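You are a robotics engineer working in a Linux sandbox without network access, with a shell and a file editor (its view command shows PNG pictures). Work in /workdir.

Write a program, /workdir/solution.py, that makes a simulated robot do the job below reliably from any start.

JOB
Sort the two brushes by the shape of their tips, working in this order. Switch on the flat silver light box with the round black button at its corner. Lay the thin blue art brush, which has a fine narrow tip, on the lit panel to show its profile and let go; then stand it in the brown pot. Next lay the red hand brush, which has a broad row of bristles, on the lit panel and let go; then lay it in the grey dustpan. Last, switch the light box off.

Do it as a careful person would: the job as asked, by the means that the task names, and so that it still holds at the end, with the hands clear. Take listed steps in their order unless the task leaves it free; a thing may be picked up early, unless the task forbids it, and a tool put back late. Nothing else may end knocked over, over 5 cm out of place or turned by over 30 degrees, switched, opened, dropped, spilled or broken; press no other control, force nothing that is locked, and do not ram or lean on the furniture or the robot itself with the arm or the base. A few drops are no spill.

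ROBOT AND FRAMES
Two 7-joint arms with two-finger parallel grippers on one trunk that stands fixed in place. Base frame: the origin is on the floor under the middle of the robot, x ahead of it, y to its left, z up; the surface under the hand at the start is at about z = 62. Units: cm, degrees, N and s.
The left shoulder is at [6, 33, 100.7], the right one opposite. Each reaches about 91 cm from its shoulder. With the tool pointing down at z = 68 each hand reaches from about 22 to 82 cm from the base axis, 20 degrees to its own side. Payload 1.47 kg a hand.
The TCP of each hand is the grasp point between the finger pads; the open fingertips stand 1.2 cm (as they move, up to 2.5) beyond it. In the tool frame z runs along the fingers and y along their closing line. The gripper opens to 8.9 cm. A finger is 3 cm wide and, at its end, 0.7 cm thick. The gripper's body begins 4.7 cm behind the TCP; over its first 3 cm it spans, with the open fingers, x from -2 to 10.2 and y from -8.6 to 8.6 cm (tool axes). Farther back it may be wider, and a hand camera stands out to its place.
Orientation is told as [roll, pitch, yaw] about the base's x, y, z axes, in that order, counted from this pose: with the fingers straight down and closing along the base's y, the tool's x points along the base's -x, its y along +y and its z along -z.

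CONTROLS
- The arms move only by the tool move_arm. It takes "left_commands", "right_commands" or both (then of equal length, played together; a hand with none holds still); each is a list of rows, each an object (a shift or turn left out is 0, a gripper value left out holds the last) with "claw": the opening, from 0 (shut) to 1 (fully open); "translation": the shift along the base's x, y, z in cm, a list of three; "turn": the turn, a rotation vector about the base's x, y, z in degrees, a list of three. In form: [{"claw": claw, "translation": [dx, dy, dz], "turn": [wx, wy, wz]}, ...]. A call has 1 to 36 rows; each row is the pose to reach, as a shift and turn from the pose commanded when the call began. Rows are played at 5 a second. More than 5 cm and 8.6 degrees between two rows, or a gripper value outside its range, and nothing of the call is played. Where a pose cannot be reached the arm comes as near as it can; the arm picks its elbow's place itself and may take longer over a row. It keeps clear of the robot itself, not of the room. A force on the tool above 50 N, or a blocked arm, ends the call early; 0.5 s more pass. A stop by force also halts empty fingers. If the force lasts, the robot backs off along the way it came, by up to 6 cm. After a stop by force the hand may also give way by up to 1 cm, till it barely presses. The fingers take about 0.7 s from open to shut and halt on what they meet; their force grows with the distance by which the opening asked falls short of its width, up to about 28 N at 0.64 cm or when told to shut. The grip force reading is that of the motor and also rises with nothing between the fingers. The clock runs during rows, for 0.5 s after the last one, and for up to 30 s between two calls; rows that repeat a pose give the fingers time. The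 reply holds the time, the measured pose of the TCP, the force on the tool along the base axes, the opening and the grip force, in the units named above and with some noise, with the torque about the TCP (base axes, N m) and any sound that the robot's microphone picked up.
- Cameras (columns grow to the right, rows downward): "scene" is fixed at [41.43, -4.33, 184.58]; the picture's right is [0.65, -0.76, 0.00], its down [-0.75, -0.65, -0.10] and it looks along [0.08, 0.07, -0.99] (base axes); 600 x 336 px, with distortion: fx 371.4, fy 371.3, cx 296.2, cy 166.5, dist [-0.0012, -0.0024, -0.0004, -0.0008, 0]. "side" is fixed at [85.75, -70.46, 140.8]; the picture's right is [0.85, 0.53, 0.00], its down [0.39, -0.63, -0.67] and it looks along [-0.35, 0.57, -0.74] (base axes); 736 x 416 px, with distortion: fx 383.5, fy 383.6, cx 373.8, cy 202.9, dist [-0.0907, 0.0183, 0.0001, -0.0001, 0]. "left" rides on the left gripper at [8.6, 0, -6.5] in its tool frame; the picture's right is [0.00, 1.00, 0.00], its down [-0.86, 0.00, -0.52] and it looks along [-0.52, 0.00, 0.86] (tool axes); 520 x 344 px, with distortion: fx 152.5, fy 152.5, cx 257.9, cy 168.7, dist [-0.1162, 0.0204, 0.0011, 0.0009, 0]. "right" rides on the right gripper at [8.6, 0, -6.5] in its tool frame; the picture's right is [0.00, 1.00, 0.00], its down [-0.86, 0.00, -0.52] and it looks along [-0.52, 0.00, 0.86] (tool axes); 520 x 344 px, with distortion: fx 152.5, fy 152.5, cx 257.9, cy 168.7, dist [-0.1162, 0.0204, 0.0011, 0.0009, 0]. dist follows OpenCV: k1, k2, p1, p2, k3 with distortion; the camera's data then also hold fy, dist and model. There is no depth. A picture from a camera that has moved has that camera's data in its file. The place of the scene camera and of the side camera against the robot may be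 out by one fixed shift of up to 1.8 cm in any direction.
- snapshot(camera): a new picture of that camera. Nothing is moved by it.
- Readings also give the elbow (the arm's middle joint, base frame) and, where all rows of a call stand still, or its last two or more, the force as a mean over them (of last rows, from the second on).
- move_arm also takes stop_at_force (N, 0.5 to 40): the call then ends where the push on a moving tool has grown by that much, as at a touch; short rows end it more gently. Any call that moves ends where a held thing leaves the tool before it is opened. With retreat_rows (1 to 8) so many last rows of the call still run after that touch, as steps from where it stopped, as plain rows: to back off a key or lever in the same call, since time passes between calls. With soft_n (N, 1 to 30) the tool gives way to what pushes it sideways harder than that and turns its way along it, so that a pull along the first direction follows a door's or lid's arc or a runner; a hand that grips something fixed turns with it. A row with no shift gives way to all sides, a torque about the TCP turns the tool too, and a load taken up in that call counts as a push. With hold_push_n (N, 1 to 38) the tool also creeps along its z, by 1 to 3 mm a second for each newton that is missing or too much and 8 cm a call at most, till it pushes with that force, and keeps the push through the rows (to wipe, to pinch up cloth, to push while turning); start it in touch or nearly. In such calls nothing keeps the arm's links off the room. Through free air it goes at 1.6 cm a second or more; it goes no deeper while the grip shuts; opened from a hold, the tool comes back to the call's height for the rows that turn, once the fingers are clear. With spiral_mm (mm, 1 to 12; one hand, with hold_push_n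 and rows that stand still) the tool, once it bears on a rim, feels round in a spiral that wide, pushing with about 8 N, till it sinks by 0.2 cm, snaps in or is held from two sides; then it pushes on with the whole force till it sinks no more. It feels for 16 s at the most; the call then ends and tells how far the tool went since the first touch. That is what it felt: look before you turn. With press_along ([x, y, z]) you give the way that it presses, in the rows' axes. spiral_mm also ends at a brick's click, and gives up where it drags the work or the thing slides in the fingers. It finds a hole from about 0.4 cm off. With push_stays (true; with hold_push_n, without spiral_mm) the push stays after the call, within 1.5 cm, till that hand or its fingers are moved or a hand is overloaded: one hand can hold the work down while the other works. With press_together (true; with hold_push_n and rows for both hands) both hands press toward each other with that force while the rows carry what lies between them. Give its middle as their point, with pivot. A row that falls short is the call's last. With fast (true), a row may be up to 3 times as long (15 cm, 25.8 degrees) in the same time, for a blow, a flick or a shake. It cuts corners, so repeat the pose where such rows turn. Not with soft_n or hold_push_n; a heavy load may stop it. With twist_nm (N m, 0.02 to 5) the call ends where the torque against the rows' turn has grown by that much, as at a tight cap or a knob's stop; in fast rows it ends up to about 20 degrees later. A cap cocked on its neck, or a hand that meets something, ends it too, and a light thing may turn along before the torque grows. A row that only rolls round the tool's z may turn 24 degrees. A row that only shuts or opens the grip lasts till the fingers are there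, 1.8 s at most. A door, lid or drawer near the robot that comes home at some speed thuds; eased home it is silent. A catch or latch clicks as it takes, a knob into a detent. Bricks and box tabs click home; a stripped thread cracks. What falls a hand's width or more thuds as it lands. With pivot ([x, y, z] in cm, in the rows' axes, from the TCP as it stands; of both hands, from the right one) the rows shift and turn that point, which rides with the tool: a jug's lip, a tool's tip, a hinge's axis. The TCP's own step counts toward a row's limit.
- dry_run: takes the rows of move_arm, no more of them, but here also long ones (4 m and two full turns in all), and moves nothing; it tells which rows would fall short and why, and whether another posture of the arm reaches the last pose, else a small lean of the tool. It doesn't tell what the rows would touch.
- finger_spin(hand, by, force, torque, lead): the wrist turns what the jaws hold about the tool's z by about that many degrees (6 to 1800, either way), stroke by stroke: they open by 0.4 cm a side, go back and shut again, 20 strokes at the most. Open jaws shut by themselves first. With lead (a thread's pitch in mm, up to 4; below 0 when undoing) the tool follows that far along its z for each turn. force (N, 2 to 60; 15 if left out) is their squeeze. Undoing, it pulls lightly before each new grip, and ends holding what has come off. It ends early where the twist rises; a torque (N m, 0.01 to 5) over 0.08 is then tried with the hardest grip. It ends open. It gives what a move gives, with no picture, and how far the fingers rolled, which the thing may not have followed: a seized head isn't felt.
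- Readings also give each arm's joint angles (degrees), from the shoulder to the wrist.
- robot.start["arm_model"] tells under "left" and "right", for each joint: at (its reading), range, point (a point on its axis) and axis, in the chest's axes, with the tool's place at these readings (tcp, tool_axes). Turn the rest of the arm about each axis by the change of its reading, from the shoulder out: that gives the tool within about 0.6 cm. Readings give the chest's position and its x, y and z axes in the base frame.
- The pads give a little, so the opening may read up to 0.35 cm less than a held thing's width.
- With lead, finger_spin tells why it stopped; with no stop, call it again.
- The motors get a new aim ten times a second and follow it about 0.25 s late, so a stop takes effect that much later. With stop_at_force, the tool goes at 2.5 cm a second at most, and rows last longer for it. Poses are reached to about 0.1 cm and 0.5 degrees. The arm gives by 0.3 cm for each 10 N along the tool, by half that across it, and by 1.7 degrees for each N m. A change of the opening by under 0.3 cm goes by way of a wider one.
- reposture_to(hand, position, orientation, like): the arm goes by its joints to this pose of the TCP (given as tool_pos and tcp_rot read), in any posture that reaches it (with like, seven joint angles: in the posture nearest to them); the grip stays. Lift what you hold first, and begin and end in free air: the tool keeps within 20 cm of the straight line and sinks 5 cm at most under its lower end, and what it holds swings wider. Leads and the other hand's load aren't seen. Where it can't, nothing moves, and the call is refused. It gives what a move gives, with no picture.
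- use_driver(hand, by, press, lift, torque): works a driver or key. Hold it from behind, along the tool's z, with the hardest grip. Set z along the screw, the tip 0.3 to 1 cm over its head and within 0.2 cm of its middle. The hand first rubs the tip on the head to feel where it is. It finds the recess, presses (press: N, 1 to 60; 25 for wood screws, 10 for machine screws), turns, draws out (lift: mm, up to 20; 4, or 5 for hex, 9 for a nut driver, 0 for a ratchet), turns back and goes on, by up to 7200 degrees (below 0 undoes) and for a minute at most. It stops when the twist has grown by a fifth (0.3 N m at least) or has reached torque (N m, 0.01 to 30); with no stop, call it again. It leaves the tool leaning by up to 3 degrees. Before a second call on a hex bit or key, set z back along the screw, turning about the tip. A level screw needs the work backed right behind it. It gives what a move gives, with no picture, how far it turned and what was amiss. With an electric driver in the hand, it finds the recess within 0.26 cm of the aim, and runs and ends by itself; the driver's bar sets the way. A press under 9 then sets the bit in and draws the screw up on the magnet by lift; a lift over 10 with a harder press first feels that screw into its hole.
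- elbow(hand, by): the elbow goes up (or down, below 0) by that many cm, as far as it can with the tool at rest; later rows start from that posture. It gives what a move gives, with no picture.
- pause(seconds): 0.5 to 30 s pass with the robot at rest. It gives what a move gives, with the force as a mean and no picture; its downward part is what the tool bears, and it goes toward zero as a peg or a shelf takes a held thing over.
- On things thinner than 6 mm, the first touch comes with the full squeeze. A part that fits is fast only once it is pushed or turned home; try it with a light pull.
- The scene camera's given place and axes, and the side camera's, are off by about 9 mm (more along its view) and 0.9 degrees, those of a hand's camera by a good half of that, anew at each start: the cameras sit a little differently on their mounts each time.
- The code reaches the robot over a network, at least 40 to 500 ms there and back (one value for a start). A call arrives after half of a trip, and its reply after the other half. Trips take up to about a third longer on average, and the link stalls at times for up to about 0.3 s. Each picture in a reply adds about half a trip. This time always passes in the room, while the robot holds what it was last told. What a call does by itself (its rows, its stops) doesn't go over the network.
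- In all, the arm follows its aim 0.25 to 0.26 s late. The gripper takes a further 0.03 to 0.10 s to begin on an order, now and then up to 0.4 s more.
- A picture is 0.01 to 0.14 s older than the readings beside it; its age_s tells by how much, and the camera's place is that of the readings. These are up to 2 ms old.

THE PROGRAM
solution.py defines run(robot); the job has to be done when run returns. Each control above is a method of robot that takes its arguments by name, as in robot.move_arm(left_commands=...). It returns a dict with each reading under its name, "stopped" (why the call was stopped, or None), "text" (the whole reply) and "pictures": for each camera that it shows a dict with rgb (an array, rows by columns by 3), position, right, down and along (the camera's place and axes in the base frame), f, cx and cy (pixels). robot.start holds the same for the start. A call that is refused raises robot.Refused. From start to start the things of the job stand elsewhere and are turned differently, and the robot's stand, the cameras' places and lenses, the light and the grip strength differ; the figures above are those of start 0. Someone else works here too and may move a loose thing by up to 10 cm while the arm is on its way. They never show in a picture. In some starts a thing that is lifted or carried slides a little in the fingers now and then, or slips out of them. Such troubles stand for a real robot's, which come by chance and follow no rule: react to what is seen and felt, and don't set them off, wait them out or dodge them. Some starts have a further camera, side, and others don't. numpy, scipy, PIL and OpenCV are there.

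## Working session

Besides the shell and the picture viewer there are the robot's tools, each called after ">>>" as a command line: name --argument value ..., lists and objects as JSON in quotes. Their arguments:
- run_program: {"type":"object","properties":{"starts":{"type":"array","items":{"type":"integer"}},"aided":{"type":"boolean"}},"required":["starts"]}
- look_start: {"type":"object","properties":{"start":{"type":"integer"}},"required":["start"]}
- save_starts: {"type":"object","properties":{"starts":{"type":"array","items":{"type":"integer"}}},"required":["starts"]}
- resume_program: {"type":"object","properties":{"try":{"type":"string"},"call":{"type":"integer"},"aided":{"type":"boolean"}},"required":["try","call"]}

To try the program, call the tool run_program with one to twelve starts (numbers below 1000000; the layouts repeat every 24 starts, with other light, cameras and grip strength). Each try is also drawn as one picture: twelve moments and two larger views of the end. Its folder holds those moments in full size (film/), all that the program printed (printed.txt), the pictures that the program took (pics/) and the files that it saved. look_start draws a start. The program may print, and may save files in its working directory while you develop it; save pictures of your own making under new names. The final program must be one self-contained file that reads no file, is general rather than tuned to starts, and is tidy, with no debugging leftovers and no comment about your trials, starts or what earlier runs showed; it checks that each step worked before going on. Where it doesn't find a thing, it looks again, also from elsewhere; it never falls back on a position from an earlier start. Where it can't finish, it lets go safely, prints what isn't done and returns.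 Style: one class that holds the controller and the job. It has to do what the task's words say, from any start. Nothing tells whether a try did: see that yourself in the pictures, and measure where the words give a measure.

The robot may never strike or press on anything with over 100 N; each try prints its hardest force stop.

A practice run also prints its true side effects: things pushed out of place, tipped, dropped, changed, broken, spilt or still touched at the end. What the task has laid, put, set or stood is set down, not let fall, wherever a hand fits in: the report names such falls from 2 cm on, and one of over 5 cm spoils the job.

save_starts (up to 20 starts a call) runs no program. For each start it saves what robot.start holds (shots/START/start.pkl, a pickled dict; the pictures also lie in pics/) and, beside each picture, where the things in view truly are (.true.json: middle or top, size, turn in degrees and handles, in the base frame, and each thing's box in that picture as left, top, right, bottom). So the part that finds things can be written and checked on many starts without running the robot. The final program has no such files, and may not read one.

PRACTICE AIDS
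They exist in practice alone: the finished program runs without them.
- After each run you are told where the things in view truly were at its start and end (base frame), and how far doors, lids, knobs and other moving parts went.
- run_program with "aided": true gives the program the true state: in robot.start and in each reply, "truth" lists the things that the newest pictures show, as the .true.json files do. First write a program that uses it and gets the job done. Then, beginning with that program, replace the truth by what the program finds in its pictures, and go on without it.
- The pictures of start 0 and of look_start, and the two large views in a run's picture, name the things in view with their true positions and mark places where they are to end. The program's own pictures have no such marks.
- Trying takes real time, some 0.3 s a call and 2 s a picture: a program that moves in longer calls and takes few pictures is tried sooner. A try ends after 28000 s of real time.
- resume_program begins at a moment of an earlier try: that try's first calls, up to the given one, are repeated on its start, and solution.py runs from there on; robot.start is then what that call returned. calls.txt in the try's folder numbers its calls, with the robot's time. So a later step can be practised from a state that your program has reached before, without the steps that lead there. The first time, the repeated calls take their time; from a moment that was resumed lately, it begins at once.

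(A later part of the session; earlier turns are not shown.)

```bash
cd /workdir && cat src/40_plan.py src/50_move.py
```

```text
    # ------------------------------------------------------------------ planning

    @staticmethod
    def strain(gap, margin):
        """A cost that is slight where a gap exceeds its margin, and 10 where none is left."""
        return 10 * np.exp(np.minimum(-3 * gap / margin, 4))

    def crowding(self, balls, without=()):
        """The cost of each row of balls for coming near the room and the things."""
        cost = np.zeros(len(balls))
        balls = balls.astype(np.float32)
        for name, pose in self.things.items():
            if name in without or name == self.held:
                continue
            margin, blocks = self.solids[self.form.get(name, name)]
            local = self.to_local(pose, balls[..., :3]).astype(np.float32)
            gap = np.inf
            for block in np.array(blocks, np.float32):
                beyond = np.maximum(np.abs(local - block[:3]) - block[3:6], 0)
                flat = np.maximum(np.hypot(beyond[..., 0], beyond[..., 1]) - block[6], 0)
                gap = np.minimum(gap, np.hypot(flat, beyond[..., 2]))
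            cost += self.strain((gap - balls[..., 3]).min(1), margin)
        return cost

    def awkwardness(self, hand, joints, misses, carried, without=()):
        """The cost of rows of joint angles: reach, joint stops, the other arm, the room and the things."""
        low, high = self.arms[hand]["range"].T
        room = np.minimum(joints - low, high - joints)
        room[:, 3] = np.minimum(joints[:, 3] - 40, room[:, 3])
        balls = self.arm_balls(hand, joints, carried)
        other = self.resting_balls(HANDS[hand == "left"])
        own = balls[:, 1::2, None]
        apart = np.linalg.norm(own[..., :3] - other[:, :3], axis=3) - own[..., 3] - other[:, 3]
        return (self.strain(room, 18).sum(1) + 10 * misses + self.strain(apart.min((1, 2)), 8)
                + self.crowding(balls, without))

    def rest_pose(self, hand, inward=0.0, tilt=0.0):
        """A high pose near the shoulder; swung inward, the hand camera overlooks the desk."""
        yaw = self.wrap(self.things["desk"][3]) - SIDE[hand] * inward
        wrist = self.arms[hand]["points"][1] + 39 * self.heading(yaw) + [0, 0, 34]
        return self.backed_off([*wrist, yaw + SIDE[hand] * 28, tilt], -25)

    def resting_balls(self, hand):
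        joints = self.posture(hand, self.rest_pose(hand)[None])[0]
        return self.arm_balls(hand, joints, np.array([[0, 0, -5, 8.0], [0, 0, -15, 7.0]]))[0]

    def pose_cost(self, hand, poses, opening, without):
        """The cost of working at tool poses (any array of them), coming in along the fingers."""
        cost = 0.0
        for distance in (0, 5, HOVER):
            near = self.backed_off(poses.reshape(-1, 5), distance)
            cost = np.maximum(cost, self.awkwardness(
                hand, *self.posture(hand, near), self.hand_balls(opening), without))
        for failed, penalty in self.shunned[hand]:
            alike = np.abs(self.wrap(near[:, 3:] - failed[3:])).max(1) < 12
            cost += penalty * (alike & (np.linalg.norm(near[:, :3] - failed[:3], axis=1) < HOVER))
        return cost.reshape(poses.shape[:-1])

    def grasps(self, name):
        """Ways to hold a brush, as tool poses in its frame, and how much each is disliked."""
        form = self.form[name]
        heights = TIP_HEIGHTS[form]
        if name == "art brush":
            along, flip, tilt, height = self.grid(
                [-6.5, -3.5, -1, 0.5, 2, 5.5], [0, 180], [-48, -35, -22, 0, 20], heights).T
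            dislike = np.abs(along + 0.5) * 0.12 + (tilt / 36) ** 2
        else:
            along, flip, tilt, height = self.grid(
                [1, 3, 5.5] if form == name else [4.5, 6.5], [0, 180], [-42, -30, -15, 0, 15, 25], heights).T
            dislike = np.abs(along - HAND_BALANCE) * 0.4 + np.abs(tilt) * 0.03 + height - heights[0]
        grasps = np.column_stack([along, 0 * along, 0 * along, flip, tilt])
        grasps[:, 2] = height + FINGER_CORNER * np.abs(np.sin(np.radians(tilt)))
        return self.backed_off(grasps, self.finger_reach(WIDTH[form])), dislike

    def jaws(self, name, skew=0):
        return min(1.2 * WIDTH[self.form[name]] + 2.0 + 0.06 * abs(skew), FULL_OPENING)

    def taking_pose(self, name, grasp, skew):
        """The tool pose for a grasp. Fingers set askew turn the brush into line as they shut."""
        reach = self.finger_reach(WIDTH[self.form[name]])
        tips = self.backed_off(grasp, -reach) + [0, 0, 0, skew, 0]
        return self.compose(self.things[name], self.backed_off(tips, reach))

    def panel_margin(self, name, local):
        """How far a brush at these poses in the light box's frame lies inside the panel's edge."""
        balls = self.thing_balls(name)
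        middles = self.to_base(local[..., None, :], balls[:, :3]) - PANEL_MIDDLE
        return (PANEL_HALF - np.abs(middles[..., :2]) - balls[:, 3:]).min((-1, -2))

    def places(self, name, target):
        """Poses at which a brush can be put down at the target, and their costs."""
        if target == "pot":
            places = self.compose(self.things[target], self.grid(0, 0, 0, np.arange(0, 360, 15)))
            return places, np.zeros(len(places))
        if target == "light box":
            local = self.grid(np.arange(-9, 6, 2.0), np.arange(-12, 13, 3.0), BOX_HEIGHT, np.arange(0, 360, 15))
            cost = self.strain(self.panel_margin(name, local), 3.0)
        else:
            local = self.grid(np.arange(3, 11, 1.0), np.arange(-6, 7, 1.0), PAN_FLOOR, np.arange(0, 360, 10))
            cost = 0.06 * np.sum((local[:, :2] - PAN_MIDDLE[:2]) ** 2, 1)
        places, cost = self.compose(self.things[target], local[cost < 4]), cost[cost < 4]
        balls = self.thing_balls(name)
        middles = self.to_base(places[:, None], balls[:, :3])
        placed = np.dstack([middles, np.broadcast_to(balls[:, 3], middles.shape[:2])])
        cost += self.crowding(placed, self.touched(name, target))
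        good = np.flatnonzero(cost < cost.min() + 1.5)
        good = good[np.argsort(np.linalg.norm(places[good, :2], axis=1))[:200]]
        if target == "light box":
            cost[good] += self.onward_cost(name, places[good])
        good = good[np.argsort(cost[good], kind="stable")[:70]]
        return places[good], cost[good]

    @staticmethod
    def touched(name, support):
        """What the fingers may come right up to, at work on a brush that lies on this support."""
        return (name, support) if support == "light box" else (name,)

    def endings(self, hand, name, target, grasps, places):
        """Tool poses [grasp, place] that put a brush down at these places of the target, and their costs."""
        jaws, touched = self.jaws(name), self.touched(name, target)
        if target != "pot":
            poses = self.compose(places, grasps[:, None])
            return poses, self.pose_cost(hand, poses, jaws, touched)
        cos, sin = np.cos(np.radians(LEAN)), np.sin(np.radians(LEAN))
        along, _, above, flip, tilt = (grasps + [ART_HALF, 0, -ART_RADIUS, 0, 0]).T
        upright = np.column_stack([0.4 + along * sin - above * cos, 0 * along,
                                   POT_FLOOR + along * cos + above * sin, flip, tilt + 90 - LEAN])
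        poses = self.compose(places, upright[:, None])
        fit = (flip == 0) & (tilt < -20) & (np.abs(along - 13.5) < 2)
        cost = np.full(poses.shape[:2], 99.0)
        if fit.any():
            cost[fit] = np.maximum(*[self.pose_cost(hand, poses[fit] + [0, 0, rise, 0, 0], jaws, touched)
                                     for rise in (0, POT_HEIGHT + 2)])
        return poses, cost

    def onward_cost(self, name, places):
        """For places on the panel, the least cost of taking a brush from there to where it belongs."""
        grasps, dislike = self.grasps(name)
        homes, fitting = self.places(name, HOME[name])
        best = np.full(len(places), TOO_COSTLY)
        for hand in HANDS:
            ending = dislike + (fitting + self.endings(hand, name, HOME[name], grasps, homes)[1]).min(1)
            fit = np.argsort(ending)[:min(12, (ending < TOO_COSTLY).sum())]
            if len(fit):
                taking = self.endings(hand, name, "light box", grasps[fit], places)[1]
                best = np.minimum(best, (ending[fit, None] + taking).min(0))
        return best

    def plan_grasp(self, name, target):
        """The cost, hand, grasp and skew that best take a brush from where it lies to the target."""
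        grasps, dislike = self.grasps(name)
        touched = self.touched(name, "light box" if self.things[name][2] > DESK_Z + 1 else "desk")
        places, fitting = self.places(name, target)
        skews = SKEWS.get(self.form[name], [0])
        plans = [(np.inf, None, None, 0)]
        for hand in HANDS:
            poses = self.wound(hand, [self.taking_pose(name, grasps, skew) for skew in skews])
            taking = dislike + [self.pose_cost(hand, row, self.jaws(name, skew), touched) + 2.5 * abs(skew) ** 0.2
                                for row, skew in zip(poses, skews)]
            fit = np.flatnonzero(taking.min(0) < 2 * TOO_COSTLY)
            if len(fit):
                way = taking[:, fit].argmin(0)
                ends, cost = self.endings(hand, name, target, grasps[fit], places)
                cost = taking[way, fit] + (cost + fitting + self.detour(hand, poses[way, fit, None], ends)).min(1)
                plans.append((cost.min(), hand, grasps[fit[cost.argmin()]], skews[way[cost.argmin()]]))
        return min(plans, key=lambda plan: plan[0])

    def lies_badly(self, name):
        """Whether a brush had better be laid anew on the panel before it is taken to where it belongs."""
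        cost = self.plan_grasp(name, HOME[name])[0]
        return cost > TOO_COSTLY / 2 and cost > self.plan_grasp(name, "light box")[0] + 2

    def plan_ending(self, target):
        """The cost and the tool pose at which the held brush is best put down at the target."""
        hand, name = self.holder, self.held
        places, fitting = self.places(name, target)
        ends, cost = self.endings(hand, name, target, self.grasp[None], places)
        cost = cost[0] + fitting + self.detour(hand, self.pose(hand), ends[0])
        return cost.min(), ends[0, cost.argmin()]

    def easiest(self, hand, poses):
        """Of some tool poses in free air, the one that suits the arm best, and its cost."""
        cost = self.awkwardness(hand, *self.posture(hand, poses), self.carried_balls(hand))
        cost += self.detour(hand, self.pose(hand), poses)
        return cost.min(), poses[cost.argmin()]

    def detour(self, hand, start, ends):
        """A small cost for long ways and turns."""
        change = self.wound(hand, ends) - start
        return 0.02 * np.linalg.norm(change[..., :2], axis=-1) + 0.006 * np.abs(change[..., 3])

    @staticmethod
    def pace(corners, stride):
        """After how many rows each of these tool poses is reached, at a stride in cm."""
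        change = np.diff(corners, axis=0)
        rows = np.maximum(np.linalg.norm(change[:, :3], axis=1) / stride, np.linalg.norm(change[:, 3:], axis=1) / 7.5)
        return np.append(0, np.cumsum(rows + 1e-6))

    def along(self, corners, shares, stride):
        """Tool poses at these shares of the way along some corners."""
        marks = self.pace(corners, stride)
        return np.column_stack([np.interp(shares * marks[-1], marks, column) for column in corners.T])

    def route(self, hand, goal):
        """The corners of a clear way for the tool from where it is to the goal."""
        start, goal = self.pose(hand), self.wound(hand, goal)
        middle = (start + goal) / 2
        routes = []
        for rise in (None, 0, 4, 9, 16):
            for aside in np.vstack([np.zeros(3), *[r * self.heading(np.arange(0, 360, 60)) for r in (9, 20)]]):
                corners = np.array([start, start, middle + [*aside, 0, 0], goal, goal])
                if rise is not None:
                    corners[1:4, 2] = max(start[2], goal[2]) + rise
                routes.append(corners)
                if aside.any() and rise in (0, 9):
                    routes.append(np.array([start, [*corners[2, :3], *start[3:]], corners[2],
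                                            [*corners[2, :3], *goal[3:]], goal]))
        routes = np.array(routes)
        paths = np.array([self.along(corners, np.linspace(0, 1, 36), 4.0) for corners in routes])
        joints, misses = self.follow(hand, self.joints(hand), paths)
        cost = self.awkwardness(hand, joints.reshape(-1, 7), 0.3 * misses.ravel(), self.carried_balls(hand))
        cost = cost.reshape(len(routes), -1)
        effort = 0.03 * np.linalg.norm(np.diff(routes[..., :3], axis=1), axis=2).sum(1)
        effort += 0.06 * np.abs(joints[:, -1, 2])  # the elbow's swing out of its upright plane
        if hand == self.holder:  # a load is carried low, and over the desk
            effort += 0.1 * routes[..., 2].max(1)
            cost += 1.5 * ~self.on_desk(paths[..., :3], -6.0)
        given = cost[:, :1] * (np.linalg.norm(paths[..., :3] - start[:3], axis=2) < 4)  # by where the hand is now
        best = ((cost - given).max(1) + 2 * cost.mean(1) + effort).argmin()
        if cost[best].max() > max(TOO_COSTLY, cost[best, 0] + 2):
            self.shunned[hand].append((goal, 10))
            raise RuntimeError(f"no clear way for the {hand} hand")
        return routes[best, 1:]

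    # ------------------------------------------------------------------ moving

    def send(self, hand, poses, opening=None, **options):
        """Play tool poses as the rows of one call; returns why it was stopped, or None."""
        tcp, tool = self.aim[hand]
        turns = Rotation.from_matrix(self.tool_axes(poses) @ tool.T).as_rotvec(degrees=True)
        rows = [{"translation": (pose[:3] - tcp).tolist(), "turn": turn.tolist()} for pose, turn in zip(poses, turns)]
        if opening is not None:
            rows = [dict(row, claw=opening / FULL_OPENING) for row in rows]
        self.readings.update(self.robot.move_arm(**{hand + "_commands": rows}, **options))
        self.aim[hand] = poses[-1, :3], self.tool_axes(poses[-1])
        tcp, tool = self.measured(hand)
        astray = np.linalg.norm(tcp - self.aim[hand][0]) > 0.8 or np.abs(tool - self.aim[hand][1]).max() > 0.04
        if self.readings["stopped"] or astray:
            self.aim[hand] = tcp, tool
        self.check_hold()
        return self.readings["stopped"]

    def glide(self, hand, corners, opening=None):
        """Move through free air along tool poses, starting and stopping gently."""
        corners = np.vstack([self.pose(hand), corners])
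        stride = 2.5 if hand == self.holder else 4.0
        rows = self.pace(corners, stride)[-1]
        calls = int(np.ceil(rows / 21))
        speed = np.array([0.25, 0.5, 0.75] + [1] * int(np.ceil(max(rows / calls - 3, 0))) + [0.75, 0.5, 0.25, 0])
        for call in range(calls):
            poses = self.along(corners, (call + np.cumsum(speed) / speed.sum()) / calls, stride)
            if self.send(hand, poses, opening):
                raise RuntimeError(f"the {hand} arm was stopped on its way")
        if np.linalg.norm(self.pose(hand)[:3] - corners[-1, :3]) > 1.0:
            raise RuntimeError(f"the {hand} arm fell short")

    def shift(self, hand, goal):
        """Glide straight to a nearby tool pose."""
        self.glide(hand, [self.wound(hand, goal, self.joints(hand)[6])])

    def creep(self, hand, goal, force):
        """Move straight to a tool pose, slowing toward its end; tells whether a touch ended the move."""
        start, goal = self.pose(hand), self.wound(hand, goal, self.joints(hand)[6])
        self.way_back.setdefault(hand, start)
        length = max(np.linalg.norm((goal - start)[:3]), 0.1)
        left = np.concatenate([np.arange(length - 0.3, 1.6, -max(0.5, length / 26)), np.arange(1.4, -0.1, -0.2)])
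        poses = goal + (start - goal) * (left[left < length] / length)[:, None]
        return bool(self.send(hand, poses, stop_at_force=force))

    def withdraw(self, hand, goal=None):
        """Take a hand straight up from its work, the way it came or to a given pose."""
        came_from = self.way_back.pop(hand, None)
        goal = came_from if goal is None else goal
        if goal is not None:
            self.shift(hand, goal)

    def set_jaws(self, hand, opening, rows=1):
        """Open or shut the fingers with the tool at rest; more rows make it slower."""
        openings = np.linspace(self.opening(hand), opening, rows + 1)[1:]
        commands = [{"claw": float(np.clip(value / FULL_OPENING, 0, 1))} for value in openings]
        self.readings.update(self.robot.move_arm(**{hand + "_commands": commands}))

    def check_hold(self):
        if self.held and self.opening(self.holder) < 0.3 * WIDTH[self.form[self.held]]:
            name = self.let_go()
            self.doubt[name] = np.inf
            raise RuntimeError(f"the {name} is not in the fingers")

    def let_go(self):
        """Note that the held brush now lies where the hand had it; returns its name."""
        name, tool = self.held, self.pose(self.holder)
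        pose = np.array([0, 0, 0, tool[3] - self.grasp[3]])
        pose[:3] = tool[:3] - self.to_base(pose, self.grasp[:3])
        pose[2] = self.ground(pose[:3])
        self.things[name], self.doubt[name] = pose, 3.0
        self.holder = self.held = self.grasp = None
        return name

    def unswivel(self, hand):
        """Bring the elbow back above the arm if it has swung out to a side."""
        like = self.posture(hand, self.pose(hand)[None])[0][0]
        cost = self.awkwardness(hand, np.linspace(self.joints(hand), like, 9), 0, self.carried_balls(hand))
        if abs(self.joints(hand)[2]) > 30 and abs(like[6]) < 168 and cost.max() < max(TOO_COSTLY, cost[0] + 2):
            with suppress(self.robot.Refused):
                self.readings.update(self.robot.reposture_to(
                    hand=hand, position=self.readings[hand + "_tool_pos"],
                    orientation=self.readings[hand + "_tcp_rot"], like=like.tolist()))
                self.aim[hand] = self.measured(hand)

    def travel(self, hand, goal, opening=None):
        if 15 < abs(self.joints(hand)[2]) < 75:  # a leaning elbow would swing out farther on the way
            with suppress(self.robot.Refused):
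                self.readings.update(self.robot.elbow(hand=hand, by=10))
        self.glide(hand, self.route(hand, goal), opening)

    def rest(self, hand):
        goal = self.rest_pose(hand)
        if np.abs(self.pose(hand) - self.wound(hand, goal)).max() > 2:
            self.travel(hand, goal, None if hand == self.holder else FULL_OPENING)
            if hand != self.holder:
                self.unswivel(hand)

    def reach(self, hand, goal, opening=None):
        """Send a hand to a pose, with the other one out of its way."""
        self.rest(HANDS[hand == "left"])
        self.travel(hand, goal, opening)
```

```bash
cd /workdir && cat src/60_job.py; cat debug_tail.py
```

```text
    # ------------------------------------------------------------------ looking about

    def survey(self):
        """Find the light box, the desk, the lamp and the things to sort."""
        for turn in (0, 40, -80):
            for hand in HANDS if turn else ():
                self.shift(hand, self.pose(hand) + [0, 0, 0, turn, 0])
            pictures = {camera: self.snapshot(camera) for camera in CAMERAS}
            for hand in HANDS:
                self.calibrate(hand, [pictures[hand]])
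            views = [self.make_view(camera, pictures[camera]) for camera in CAMERAS]
            if self.notice(views, "light box"):
                break
        else:
            raise RuntimeError("the light box was not found")
        self.things["desk"] = self.fit_desk(views)
        for name in MOVABLE:
            self.notice(views, name)
        for inward in (24, 8):
            for hand in HANDS:
                self.unswivel(hand)
                self.travel(hand, self.rest_pose(hand, inward, 14))
            views = [self.look(camera) for camera in CAMERAS]
            if self.find_lamp(views):
                break
        for name in MOVABLE:
            self.notice(views, name, least_share=0.97)

    def overlook(self, place):
        """Pictures of a place on the desk from a free hand above it or, with no place, of the whole desk."""
        if place is None:
            for hand in HANDS:
                self.rest(hand)
            return [self.look(camera) for camera in CAMERAS]
        poses = np.array([[*(place[:2] - back * self.heading(yaw)[:2]), DESK_Z + height, yaw, tilt]
                          for back, height, tilt in ((4, 22, 0), (4, 27, 0), (12, 22, 20))
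                          for yaw in range(0, 360, 30)])
        cost, pose, hand = min([(*self.easiest(hand, poses), hand) for hand in HANDS], key=lambda plan: plan[0])
        if cost > TOO_COSTLY:
            return []
        self.reach(hand, pose, FULL_OPENING)
        return [self.look(hand)]

    def search(self, name):
        """Find a thing anywhere on the desk: round its last place, from above, and part by part."""
        last = [self.things[name]] if name in self.things else []
        parts = self.to_base(self.things["desk"], self.grid([-16, 12], [-30, 0, 30], 0))
        for place in [*last, None, *parts]:
            self.doubt[name] = np.inf
            if not self.notice(self.overlook(place), name):
                continue
            if self.doubt[name] < 1.2 or name == "light box":
                return
            self.doubt[name] = np.inf
            if self.notice(self.overlook(self.things[name]), name, 13):
                return
        raise RuntimeError(f"the {name} was not found")

    def locate(self, name, doubt=99.0):
        """Search for a thing, with empty hands, unless its place is known this well."""
        if self.doubt.get(name, np.inf) > doubt:
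            self.lay_aside()
            self.search(name)

    def overlooked(self, name):
        """Whether a thing has been found again just where a close look missed it."""
        return self.near(self.things[name], self.missed, 1.5, 8)

    def close_look(self, hand, name):
        """Look afresh from a hand at a thing, and at what stands round it; returns the picture."""
        view = self.look(hand)
        for other in MOVABLE:
            if other != name and other in self.things and other not in self.handled:
                self.notice([view], other, 12, 0.97)
        self.doubt[name] = np.inf
        if not self.notice([view], name, 13, 0.25 if name == "dustpan" else 0.45):
            self.missed = self.things[name]
            self.shunned[hand].append((self.pose(hand), 4))
            raise RuntimeError(f"the {name} is no longer where it was")
        return view

    def glow(self, view):
        """How bright the panel looks, beside the desk and in itself."""
        points = PANEL_MIDDLE + self.grid(np.linspace(-10, 10, 15), np.linspace(-16, 16, 21), 0)
        level, tone, seen = self.sample(view, self.to_base(self.things["light box"], points), "level", "tone", "seen")
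        if seen.mean() < 0.1:
            raise RuntimeError("the panel is out of sight")
        return np.median((tone.mean(1) + level / 250)[seen > 0.9])

    def between_fingers(self, hand, name):
        """Whether a brush still lies where the open fingers have come down."""
        if self.overlooked(name):
            return True
        expected, view = self.things[name], self.look(hand)
        least_score, *_, parts = self.shapes[self.form[name]]
        poses = self.compose(expected, self.grid([-1, 0, 1], np.linspace(-0.8, 0.8, 9), 0, np.linspace(-3, 3, 5)))
        score, share = self.agreement(view, parts, poses)
        there = (score > (least_score - 0.07) * share).any()
        if there and name == "art brush":
            poses, fits = self.art_brush_fits(view, poses[score.argmax()])
            there = any(self.near(pose, expected, 1.5, 10) for pose in poses[fits > fits.max() - 0.05])
        if not there:
            self.missed = expected
        return there

    def out_of_balance(self, hand):
        """Whether the wrist feels the hand brush to be held far from where it should be."""
        across = self.heading(self.pose(hand)[3] - self.grasp[3] + 90)
        lever = 100 * across @ self.readings[hand + "_torque"] / HAND_WEIGHT
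        return abs(HAND_BALANCE - lever - self.grasp[0]) > 4.5

    # ------------------------------------------------------------------ the job

    def switch(self, on):
        """Press the button with shut fingers, and see that the panel changes as wanted."""
        def presses():
            button = self.to_base(self.things["light box"], BUTTON)
            return self.backed_off(self.grid(*button, np.arange(0, 360, 15), 0), self.finger_reach(0))

        if self.shining == on:
            return
        self.locate("light box")
        plans = []
        for hand in HANDS:
            cost = self.pose_cost(hand, presses(), 0, ["light box"]) + self.detour(hand, self.pose(hand), presses())
            cost += 0.01 * np.abs(self.wrap(presses()[:, 3] - self.things["light box"][3] - 40))
            plans.append((cost.min(), hand, cost.argmin()))
        _, hand, best = min(plans)
        self.reach(hand, self.backed_off(presses()[best], HOVER + 6), 0)
        view = self.close_look(hand, "light box")
        before = self.glow(view)
        button = self.match(view, "button", self.to_base(self.things["light box"], BUTTON), 2.5)
        if not button:
            self.doubt["light box"] = np.inf
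            raise RuntimeError("the button was not found")
        press = np.append(button[0][:2], presses()[best, 2:])
        self.shift(hand, self.backed_off(press, 3))
        self.creep(hand, self.backed_off(press, -0.7), 5.0)
        self.withdraw(hand, self.backed_off(press, HOVER + 6))
        change = self.glow(self.look(hand)) - before
        if abs(change) > 0.2:
            self.shining = change > 0
        if self.shining != on:
            raise RuntimeError("the light box did not switch")

    def approach(self, name, target):
        """Bring a hand above a brush in a way that suits the target; returns the hand, its grasp and its skew."""
        for slack in (1.5, 2.0, 3.0, 3.0):
            cost, hand, grasp, skew = self.plan_grasp(name, target)
            if cost > 2 * TOO_COSTLY:
                self.doubt[name] = np.inf
                raise RuntimeError(f"no way to take the {name}")
            form, planned = self.form[name], self.taking_pose(name, grasp, skew)
            self.reach(hand, self.backed_off(planned, HOVER), self.jaws(name, skew))
            self.close_look(hand, name)
            if self.form[name] == form and self.near(self.taking_pose(name, grasp, skew), planned, slack, 8):
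                return hand, grasp, skew
        raise RuntimeError(f"the {name} was not seen to lie still")

    def grip(self, name, target):
        """Shut the fingers on a brush where it lies; tells whether they were in line with it."""
        hand, grasp, skew = self.approach(name, target)
        pose = self.taking_pose(name, grasp, skew)
        self.shunned[hand].append((self.pose(hand), 1.5))  # till it has worked
        self.shift(hand, self.backed_off(pose, HOVER - 3))
        self.creep(hand, pose - [0, 0, 0.3 * (name == "art brush" and not skew), 0, 0], 2.5)
        if self.pose(hand)[2] > pose[2] + 0.6 or not self.between_fingers(hand, name):
            self.doubt[name] = np.inf
            raise RuntimeError(f"the {name} is not between the fingers")
        self.set_jaws(hand, 0, 2)
        self.holder, self.held, self.grasp = hand, name, grasp
        self.handled.add(name)
        self.check_hold()
        self.shunned[hand].pop()
        return not skew

    def pick(self, name, target):
        """Take a brush up; one that lies badly for the target is first laid anew, or turned where it lies."""
        self.locate(name)
        self.locate(target, 2.5)
        if target != "light box" and self.lies_badly(name):
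            self.lay(name, "light box")
        if not self.grip(name, target):
            self.release()
            self.grip(name, target)
        hand, pose = self.holder, self.pose(self.holder)
        self.withdraw(hand, pose + [0, 0, 4, 0, 0])
        if name == "hand brush" and self.out_of_balance(hand):
            self.set_down(pose)
            self.release()
            self.doubt[name] = np.inf
            raise RuntimeError(f"the {name} was taken by its end")

    def bring(self, name, target):
        """Carry a brush to just above the target; returns the tool pose at which to set it down."""
        self.locate(target)
        if not self.held:
            self.pick(name, target)
        hand = self.holder
        for _ in range(4):
            cost, pose = self.plan_ending(target)
            if cost > 2 * TOO_COSTLY:
                raise RuntimeError(f"no way to bring the {name} to the {target}")
            planned = self.things[target]
            outlook = hover = pose + [0, 0, POT_HEIGHT + 3 if target == "pot" else 8, 0, 0]
            if target == "pot":  # from straight above, it is out of the camera's sight
                outlook = self.easiest(hand, np.array([
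                    hover - [*back * self.heading(pose[3]), 0, less] for back, less in ((12, 0), (7, 15), (2, 30))]))[1]
            self.reach(hand, outlook)
            if target == "light box" or self.form[name] == "brush on its back":  # its bristles blind the camera
                return pose
            if not self.overlooked(target):
                self.close_look(hand, target)
            if self.near(self.things[target], planned, 1.5, 5):
                change = np.append(self.things[target][:3] - planned[:3], [0, 0])
                self.shift(hand, hover + change - [0, 0, 1, 0, 0])
                return pose + change
        raise RuntimeError(f"the {target} was not seen to stand still")

    def set_down(self, pose):
        """Lower the held brush until it is borne; returns how far above the given pose that was."""
        hand = self.holder
        if not self.creep(hand, pose - [0, 0, 0.6, 0, 0], 2.0):
            self.creep(hand, pose - [0, 0, 1.8, 0, 0], 2.0)
        elif self.pose(hand)[2] > pose[2] + 0.8:
            self.creep(hand, pose, 4.0)  # levels a brush that hangs askew
        return self.pose(hand)[2] - pose[2]

    def release(self):
        hand = self.holder
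        self.set_jaws(hand, self.jaws(self.let_go()), 3)
        self.withdraw(hand, self.backed_off(self.pose(hand), HOVER))

    def start_afresh(self, target):
        """After a bad fit at the target, lay the brush back on the panel so as to take it anew."""
        name = self.held
        self.withdraw(self.holder)
        self.lay(name, "light box")
        self.doubt[target] = np.inf
        raise RuntimeError(f"the {name} did not go into the {target}")

    def lay(self, name, target):
        """Lay a brush on the panel or in the dustpan, let go, and see that it lies there."""
        pose = self.bring(name, target)
        hand = self.holder
        if self.set_down(pose) > 2.0 and target == "dustpan":
            self.start_afresh(target)
        self.release()
        view = self.close_look(hand, name)
        self.notice([view], target, 12)
        brush, place = self.things[name], self.things[target]
        local = np.append(self.to_local(place, brush[:3]), brush[3] - place[3])
        inside = (np.abs(local[:3] - PAN_MIDDLE) < 8).all() if target == "dustpan" else self.panel_margin(name, local) > -0.5
        if not inside:
            raise RuntimeError(f"the {name} does not lie well within the {target}")

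    def stand(self, name, target):
        """Stand the art brush in the pot, tip up, let go, and see that it stands there."""
        if not self.held:
            self.locate(name)
            if self.form[name] == "standing brush":
                return
        pose = self.bring(name, target)
        hand = self.holder
        if self.set_down(pose) > 5.0:
            self.start_afresh(target)
        pot = self.spot(self.look(hand), target, target, 6, 0.5)
        if not pot or not self.near(pot[0], self.things[target], 3.2):
            raise RuntimeError(f"the {name} has come down beside the {target}")
        self.release()
        self.close_look(hand, name)
        if self.form[name] != "standing brush":
            raise RuntimeError(f"the {name} does not stand in the {target}")

    def lay_aside(self):
        """Put a brush that is still held down on the panel."""
        if self.held:
            self.lay(self.held, "light box")

    def put_down(self):
        """Lower a brush that is still held onto whatever lies under the hand, and let go."""
        if self.held:
            pose = self.pose(self.holder)
            self.creep(self.holder, [*pose[:2], DESK_Z + self.grasp[2] - 1, *pose[3:]], 2.0)
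            self.release()

    def persist(self, step, *arguments):
        """Try a step several times, from clear poses; tells whether it came off."""
        for _ in range(6):
            try:
                for hand in HANDS:
                    self.withdraw(hand)
                step(*arguments)
                return True
            except (RuntimeError, self.robot.Refused) as trouble:
                print("Setback:", trouble)
        return False

    def run(self):
        steps = [("find the things", self.survey),
                 ("switch the light box on", self.switch, True),
                 ("lay the art brush on the lit panel", self.lay, "art brush", "light box"),
                 ("stand the art brush in the pot", self.stand, "art brush", "pot"),
                 ("lay the hand brush on the lit panel", self.lay, "hand brush", "light box"),
                 ("lay the hand brush in the dustpan", self.lay, "hand brush", "dustpan"),
                 ("switch the light box off", self.switch, False)]
        while steps and self.persist(*steps[0][1:]):
            steps.pop(0)
        if "desk" in self.things:
            if not self.persist(self.lay_aside):
                self.persist(self.put_down)
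            if len(steps) > 1 and self.shining and self.persist(*steps[-1][1:]):
                steps.pop()
            for hand in HANDS:
                self.persist(self.rest, hand)
        print("Not done: " + "; ".join(step[0] for step in steps) if steps else "The job is done.")


def run(robot):
    BrushSorter(robot).run()


# ---- development wrapper
import time as _time, traceback as _tb
np.set_printoptions(precision=1, suppress=True, linewidth=200)
_NAMES = {"art brush": "art brush", "hand brush": "hand brush", "pot": "brush water pot", "dustpan": "dustpan", "light box": "light box"}
class _Spy:
    def __init__(s, robot):
        s._r = robot; s.start = robot.start; s.Refused = robot.Refused; s.n = 0; s.T = {}; s.note(robot.start)
    def note(s, rep):
        t = rep.get("truth") or []
        s.fresh = {x["name"] for x in t}
        for x in t: s.T[x["name"]] = x
    def __getattr__(s, k):
        f = getattr(s._r, k)
        def g(**a):
            s.n += 1
            try: rep = f(**a)
            except s.Refused as e:
                print(f"#{s.n} {k} REFUSED {str(e)[:200]}"); raise
            if k == "snapshot":
                s.note(rep); print(f"#{s.n} snap {a['camera']}")
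            else:
                h = a.get("hand") or ("left" if "left_commands" in a else "right")
                heard = [l for l in rep["text"].splitlines() if "heard" in l]
                print(f"#{s.n} {k[:4]} {h[0]} t{rep['time_s']:.0f} p{rep[h+'_tool_pos']} r{rep[h+'_tcp_rot']} F{rep[h+'_ft_force']} w{rep[h+'_width']} q{np.round(rep[h+'_joint angles']).astype(int).tolist()}", (rep["stopped"] or "")[:110], *heard)
            return rep
        return g
def _wrap(name, show):
    f = getattr(BrushSorter, name)
    def g(self, *a, **k):
        t = _time.process_time(); r = f(self, *a, **k); show(self, a, r, _time.process_time() - t); return r
    setattr(BrushSorter, name, g)
def _noticed(self, a, r, t):
    n = a[1]; T = self.robot.T.get(_NAMES[n]); txt = ""
    if r and T and T.get("centre") and _NAMES[n] in self.robot.fresh:
        p = self.things[n]; txt = f"err {np.array(p[:2]) - T['centre'][:2]} {self.wrap(p[3] - T['yaw'] - 90 * (n == 'light box')) * (n != 'pot'):.0f} tilt {T.get('tilt')}"
    print(f"   {n}: {r} {self.things.get(n)} {self.form.get(n) if self.form.get(n) != n else ''} d{self.doubt.get(n, 99):.1f} sc {self._sc} {txt}"); self._sc = []
def _matched(self, a, r, t):
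    if a[1] != "button": self._sc.append((round(r[1], 2), round(r[2], 2)) if r else 0)
BrushSorter._sc = []
_wrap("match", _matched); _wrap("notice", _noticed)
for _n in ("plan_grasp", "plan_ending", "find_lamp", "glow", "between_fingers", "out_of_balance", "set_down"):
    _wrap(_n, lambda self, a, r, t, n=_n: print(f"   {n} {[x for x in a if isinstance(x, str)]} -> {r} {self.things.get('lamp') if n == 'find_lamp' else ''} ({t:.1f}s)"))
import copy as _copy, pickle as _pickle, sys as _sys
_LOG = []
def _looked(self, a, r, t):
    _LOG.append(_copy.deepcopy(dict(call=self.robot.n, camera=a[0], why=[_sys._getframe(k).f_code.co_name for k in (3, 4)],
        readings={k: v for k, v in self.readings.items() if k not in ("pictures", "truth", "arm_model")},
        truth={k: v for k, v in self.robot.T.items() if k in self.robot.fresh},
        state={k: getattr(self, k) for k in ("things", "doubt", "form", "holder", "held", "grasp", "camera_shift", "wood", "solids", "handled")})))
    T = self.robot.T.get(self.held)
    if T and self.held in self.robot.fresh and T.get("centre"):
        tcp, tool = self.measured(self.holder); mid = (np.array([0, 0, 0.5 if self.held == "art brush" else 3.9]) - self.grasp[:3]) @ self.tool_axes(self.grasp)
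        print(f"   in hand: off {(np.array(T['centre']) - tcp) @ tool - mid} tilt {T.get('tilt')}")
_wrap("snapshot", _looked)
def _hooks(B, cfg):
    print("DEV", cfg)
    plan, grasps, reach, skews = B.plan_grasp, B.grasps, B.reach, dict(SKEWS)
    def plan_grasp(name, target):
        want = cfg.get(("force", name, target)) if name not in B.handled or target != "light box" and not cfg.get(("once", name)) else None
        if not want: return plan(name, target)
        SKEWS[name] = want[1]
        def g(n):
            G, d = grasps(n); return G, d + 6 * (G[:, 4] != want[0])
        B.grasps = g
        try: r = plan(name, target)
        finally: B.grasps = grasps; SKEWS.update(skews)
        return (0, *r[1:])
    def reach2(hand, goal, opening=None):
        f = _sys._getframe(1)
        key = ("drop", B.held, f.f_locals.get("target")) if f.f_code.co_name == "bring" else None
        if key in cfg:
            share, roll = cfg.pop(key); B.rest(HANDS[hand == "left"])
            corners = np.vstack([B.pose(hand), B.route(hand, goal)]); k = int(share * 4)
            B.glide(hand, np.vstack([corners[1:k + 1], corners[k] + (share * 4 - k) * (corners[k + 1] - corners[k])]))
            t = B.heading(B.pose(hand)[3]) * roll; n = int(abs(roll) // 8) + 1
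            B.robot.move_arm(**{hand + "_commands": [{"turn": (t * (i + 1) / n).tolist()} for i in range(n)]})
            B.robot.move_arm(**{hand + "_commands": [{"claw": 0.9}] * 3})
            B.readings.update(B.robot.move_arm(**{hand + "_commands": [{"turn": (-t * (i + 1) / n).tolist(), "claw": 0} for i in range(n)] + [{"turn": (-t).tolist()}] * 5}))
            B.check_hold()
        reach(hand, goal, opening)
    B.plan_grasp, B.reach = plan_grasp, reach2
    if any(k[0] == "force" for k in cfg): B.lies_badly = lambda name: False
def run(robot):
    B = BrushSorter(_Spy(robot))
    for key, cfg in DEV:
        if np.abs(np.array(robot.start["left_tool_pos"] + robot.start["right_tool_pos"]) - key).max() < 0.5: _hooks(B, cfg)
    try: B.run()
    except Exception: _tb.print_exc()
    _pickle.dump(dict(log=_LOG, start={k: v for k, v in robot.start.items() if k != "pictures"}), open("record.pkl", "wb"))
    print("\n".join(["."] * 3 + [" " * 2600]))
```

```bash
cd /workdir && ls runs/026_start99 runs/026_start99/film && grep -v '^\s*$' runs/026_start99/printed.txt | sed -n 1,400p | cut -c1-230 | grep -n -E "hand brush|Setback|#4[0-9] |#5[0-3] " | head -70
```

```text
runs/026_start99:
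calls.txt
film
film.png
pics
printed.txt
record.pkl
solution.py

runs/026_start99/film:
00_0s.png
01_11s.png
02_39s.png
03_61s.png
04_82s.png
05_105s.png
06_146s.png
07_178s.png
08_212s.png
09_259s.png
10_330s.png
11_380s.png
7:   hand brush: True [ 46.2   3.2  62.  269.7]  d1.6 sc [(1.0, 1.0), (0.98, 1.0), (1.0, 1.0)] 
18:   hand brush: True [ 46.2   3.2  62.  269.7]  d1.6 sc [(1.0, 1.0), (0.99, 1.0), (1.0, 1.0)] 
26:   hand brush: True [ 46.2   2.7  62.  270.9]  d1.0 sc [(0.99, 1.0)] 
44:   hand brush: False [ 46.2   2.7  62.  270.9]  d1.0 sc [0] 
61:   hand brush: False [ 46.2   2.7  62.  270.9]  d1.0 sc [0] 
71:   hand brush: True [ 45.5   5.1  62.  251.3]  d0.9 sc [(0.59, 1.0)] 
78:#40 move l t86 p[63.14, 7.74, 71.05] r[0.1, 21.5, -87.9] F[-0.8, 0.7, 0.2] w0.92 q[36, 60, -9, 69, -11, 63, 128] 
80:#41 move l t91 p[49.83, 19.13, 87.21] r[0.0, -9.1, -171.1] F[-0.7, -0.4, -0.4] w0.92 q[13, 11, 3, 119, 4, 59, 23] 
81:#42 move l t96 p[47.52, 37.0, 87.14] r[-0.2, -55.8, 60.2] F[-0.5, -0.3, -0.3] w0.92 q[12, -1, 4, 148, -80, 55, -41] 
82:#43 snap left
84:   hand brush: False [ 45.5   5.1  62.  251.3]  d0.9 sc [0] 
86:#44 move l t99 p[54.26, 47.84, 86.22] r[-0.2, -55.8, 60.3] F[-1.1, 0.1, -0.4] w0.92 q[2, 9, -6, 137, -95, 43, -42] 
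87:#45 move l t105 p[54.24, 47.78, 75.9] r[-0.2, -55.8, 60.3] F[-0.2, -0.5, 0.5] w0.92 q[2, 26, -6, 132, -107, 44, -24] stopped in row 25 (left hand): the force on the tool changed by as much as was asked; the commanded pose now l
89:#46 snap left
90:#47 move l t106 p[54.23, 47.78, 75.9] r[-0.2, -55.8, 60.3] F[-0.2, 0.0, -1.0] w3.13 q[2, 26, -6, 132, -107, 44, -24] 
91:#48 move l t109 p[49.31, 39.04, 82.62] r[-0.2, -55.7, 60.2] F[-0.3, -0.6, -0.1] w3.13 q[10, 9, 1, 144, -88, 52, -33] 
92:#49 snap left
95:   hand brush: False [ 45.5   5.1  62.  251.3]  d0.9 sc [0] 
97:   plan_grasp ['hand brush', 'light box'] -> (np.float64(4.323714376424696), 'left', array([  3. ,   0. ,   6.2, 180. ,   0. ]), 0)  (2.3s)
98:#50 move l t117 p[44.64, 2.22, 80.19] r[0.2, -0.1, 71.2] F[0.6, -0.3, -0.2] w6.32 q[30, 19, 8, 122, -4, 39, -67] 
99:#51 snap left
102:   hand brush: True [42.5  3.9 62.  74.9]  d0.7 sc [(0.59, 1.0)] 
103:   plan_grasp ['hand brush', 'light box'] -> (np.float64(5.207962761440832), 'left', array([  3. ,   0. ,   6.2, 180. ,   0. ]), 0)  (2.4s)
104:#52 move l t124 p[39.49, 12.32, 80.28] r[0.3, 0.1, 162.9] F[-0.5, 0.2, 0.1] w6.32 q[34, 3, -2, 145, 1, 32, 14] 
105:#53 move l t128 p[43.3, 6.76, 80.15] r[0.0, -0.2, -104.9] F[-0.5, 0.5, 0.1] w6.32 q[46, 13, -11, 131, 5, 36, 107] 
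109:   hand brush: True [ 42.2   6.4  62.  254.1]  d0.7 sc [(0.62, 1.0)] 
110:   plan_grasp ['hand brush', 'light box'] -> (np.float64(4.366351885794346), 'left', array([  3. ,   0. ,   6.2, 180. ,   0. ]), 0)  (2.7s)
116:   hand brush: True [42.   4.2 62.  74.6]  d0.7 sc [(0.63, 1.0)] 
117:   plan_grasp ['hand brush', 'light box'] -> (np.float64(5.2161370183342015), 'left', array([  3. ,   0. ,   6.2, 180. ,   0. ]), 0)  (2.5s)
123:   hand brush: True [ 41.2   3.3  62.  254.7]  d0.8 sc [(0.62, 1.0)] 
124:Setback: the hand brush was not seen to lie still
125:   plan_grasp ['hand brush', 'light box'] -> (np.float64(4.393542607728801), 'left', array([  3. ,   0. ,   6.2, 180. ,   0. ]), 0)  (2.3s)
131:   hand brush: True [41.9  3.7 62.  74.3]  d0.8 sc [(0.62, 1.0)] 
132:   plan_grasp ['hand brush', 'light box'] -> (np.float64(5.215904504881175), 'left', array([  3. ,   0. ,   6.2, 180. ,   0. ]), 0)  (2.3s)
138:   hand brush: True [ 41.2   3.2  62.  254.7]  d0.8 sc [(0.61, 1.0)] 
139:   plan_grasp ['hand brush', 'light box'] -> (np.float64(4.393786309244151), 'left', array([  3. ,   0. ,   6.2, 180. ,   0. ]), 0)  (2.0s)
145:   hand brush: True [41.9  3.6 62.  74.5]  d0.8 sc [(0.62, 1.0)] 
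146:   plan_grasp ['hand brush', 'light box'] -> (np.float64(5.217325867504631), 'left', array([  3. ,   0. ,   6.2, 180. ,   0. ]), 0)  (2.1s)
152:   hand brush: True [ 41.2   3.2  62.  254.7]  d0.8 sc [(0.63, 1.0)] 
153:Setback: the hand brush was not seen to lie still
154:   plan_grasp ['hand brush', 'light box'] -> (np.float64(4.393728565394521), 'left', array([  3. ,   0. ,   6.2, 180. ,   0. ]), 0)  (2.0s)
160:   hand brush: True [41.9  3.7 62.  74.7]  d0.8 sc [(0.62, 1.0)] 
161:   plan_grasp ['hand brush', 'light box'] -> (np.float64(5.219231721867842), 'left', array([  3. ,   0. ,   6.2, 180. ,   0. ]), 0)  (1.9s)
167:   hand brush: True [ 41.2   3.2  62.  254.8]  d0.8 sc [(0.62, 1.0)] 
168:   plan_grasp ['hand brush', 'light box'] -> (np.float64(4.39374069652453), 'left', array([  3. ,   0. ,   6.2, 180. ,   0. ]), 0)  (2.0s)
174:   hand brush: True [41.9  3.7 62.  74.7]  d0.8 sc [(0.62, 1.0)] 
175:   plan_grasp ['hand brush', 'light box'] -> (np.float64(5.218528873065993), 'left', array([  3. ,   0. ,   6.2, 180. ,   0. ]), 0)  (2.0s)
181:   hand brush: True [ 41.2   3.2  62.  254.7]  d0.8 sc [(0.61, 1.0)] 
182:Setback: the hand brush was not seen to lie still
183:   plan_grasp ['hand brush', 'light box'] -> (np.float64(4.3937762005998175), 'left', array([  3. ,   0. ,   6.2, 180. ,   0. ]), 0)  (2.1s)
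189:   hand brush: True [41.9  3.7 62.  74.5]  d0.8 sc [(0.62, 1.0)] 
190:   plan_grasp ['hand brush', 'light box'] -> (np.float64(5.218114100291002), 'left', array([  3. ,   0. ,   6.2, 180. ,   0. ]), 0)  (2.0s)
196:   hand brush: True [ 41.1   3.1  62.  254.8]  d0.8 sc [(0.62, 1.0)] 
197:   plan_grasp ['hand brush', 'light box'] -> (np.float64(4.394690062943498), 'left', array([  3. ,   0. ,   6.2, 180. ,   0. ]), 0)  (2.1s)
203:   hand brush: True [41.9  3.7 62.  74.5]  d0.8 sc [(0.62, 1.0)] 
204:   plan_grasp ['hand brush', 'light box'] -> (np.float64(5.2175269271031555), 'left', array([  3. ,   0. ,   6.2, 180. ,   0. ]), 0)  (2.0s)
210:   hand brush: True [ 41.2   3.2  62.  254.6]  d0.8 sc [(0.62, 1.0)] 
211:Setback: the hand brush was not seen to lie still
212:   plan_grasp ['hand brush', 'light box'] -> (np.float64(4.394520839699369), 'left', array([  3. ,   0. ,   6.2, 180. ,   0. ]), 0)  (2.0s)
218:   hand brush: True [41.9  3.7 62.  74.5]  d0.8 sc [(0.63, 1.0)] 
219:   plan_grasp ['hand brush', 'light box'] -> (np.float64(5.217640806459273), 'left', array([  3. ,   0. ,   6.2, 180. ,   0. ]), 0)  (2.0s)
225:   hand brush: True [ 41.2   3.2  62.  254.7]  d0.8 sc [(0.63, 1.0)] 
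226:   plan_grasp ['hand brush', 'light box'] -> (np.float64(4.393670921168868), 'left', array([  3. ,   0. ,   6.2, 180. ,   0. ]), 0)  (2.1s)
232:   hand brush: True [41.9  3.7 62.  74.5]  d0.8 sc [(0.62, 1.0)] 
233:   plan_grasp ['hand brush', 'light box'] -> (np.float64(5.217397449046575), 'left', array([  3. ,   0. ,   6.2, 180. ,   0. ]), 0)  (2.0s)
239:   hand brush: True [ 41.2   3.2  62.  254.6]  d0.8 sc [(0.62, 1.0)] 
240:Setback: the hand brush was not seen to lie still
241:   plan_grasp ['hand brush', 'light box'] -> (np.float64(4.395063820751033), 'left', array([  3. ,   0. ,   6.2, 180. ,   0. ]), 0)  (2.0s)
247:   hand brush: True [41.9  3.7 62.  74.4]  d0.8 sc [(0.62, 1.0)] 
248:   plan_grasp ['hand brush', 'light box'] -> (np.float64(5.216965989620243), 'left', array([  3. ,   0. ,   6.2, 180. ,   0. ]), 0)  (2.0s)
```

```bash
cd /workdir && cat mm.py rp.py sb.sh mv.sh; ls runs | tail -30
```

```text
# montage by run:call
import sys; from rp import *; from mont import mont
ims=[];labs=[]
for a in sys.argv[2:]:
    run,calls=a.split(':'); calls=[int(c) for c in calls.split(',')]
    for e in shots(run):
        if e['call'] in calls: ims.append(cv2.resize(cv2.imread(e['file']),(520,344))); labs.append(f"{run[4:]} #{e['call']} {e['camera']}")
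cv2.imwrite('v/a.jpg',mont(ims,int(sys.argv[1]),labs),[1,88])
# replay harness: recorded snapshots with the state at that moment
import sys,glob,pickle,json,types,copy,os,numpy as np,cv2
src=''.join(open(f).read() for f in sorted(glob.glob('/workdir/src/*.py')))
M=types.ModuleType('m'); exec(src,M.__dict__)
np.set_printoptions(precision=1,suppress=True,linewidth=220)
NAMES={"art brush":"art brush","hand brush":"hand brush","pot":"brush water pot","dustpan":"dustpan","light box":"light box"}
class R:
    Refused=KeyError
    def __init__(s,st): s.start=st
def pic(f):
    j=json.load(open(f[:-4]+'.json')); j['rgb']=cv2.imread(f)[...,::-1].copy(); return j
def shots(run):
    rec=pickle.load(open(f'/workdir/runs/{run}/record.pkl','rb'))
    fs=[f for f in sorted(glob.glob(f'/workdir/runs/{run}/pics/*.png')) if not os.path.basename(f).startswith('000_')]
    B0=M.BrushSorter(R(rec['start']))
    for k in ('scene','left','right'): B0.make_view(k,pic(f'/workdir/runs/{run}/pics/000_{k}.png'))
    for f,e in zip(fs,rec['log']):
        e['file']=f; e['run']=run
        def make(e=e,f=f):
            B=copy.copy(B0); B.rays=B0.rays; B.readings=dict(e['readings'])
            for k,v in copy.deepcopy(e['state']).items():
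                if k=='solids': v={**v,**M.SOLIDS}
                k=='wood' or setattr(B,k,v)
            p=pic(f); return B,B.make_view(e['camera'],p),p
        e['make']=make
        yield e
def true_pose(e,name):
    T=e['truth'].get(NAMES[name])
    if not T or not T.get('centre'): return None
    return np.array([*T['centre'],T['yaw']+90*(name=='light box'),T.get('tilt',0)])
def runs(pats): return [os.path.basename(os.path.dirname(f)) for p in pats for f in sorted(glob.glob(f'/workdir/runs/{p}/record.pkl'))]
for d in runs/$1_*; do echo "${d#runs/}: $(awk '/^#/{n=$1} /Setback|Not done|job is done|Trace/{print n" "$0}' $d/printed.txt | sed 's/Setback: //' | uniq -c -f1 | tr -s ' ' | cut -c1-110 | tr '\n' ';')"; done
# poses of the brush before and after each setback
for f in runs/$1_*/printed.txt; do awk -v F=$(basename $(dirname $f)) '/ brush: True/{if(w&&index($0,w)){print F, msg, "|", last[w], "->", $0; w=""} n=($1" brush"); last[n]=$0} /Setback.*brush/{w=$3" brush"; msg=$5" "$6" "$7}' $f | sed 's/ sc \[[^]]*\]//g; s/art brush: True//g; s/hand brush: True/H/g; s/  */ /g'; done
024_start74
024_start75
024_start76
024_start77
024_start78
024_start79
024_start80
024_start81
025_start76
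025_start82
025_start83
025_start84
025_start85
025_start86
025_start87
025_start88
025_start89
025_start90
026_start100
026_start101
026_start102
026_start91
026_start92
026_start93
026_start94
026_start95
026_start96
026_start97
026_start98
026_start99
```

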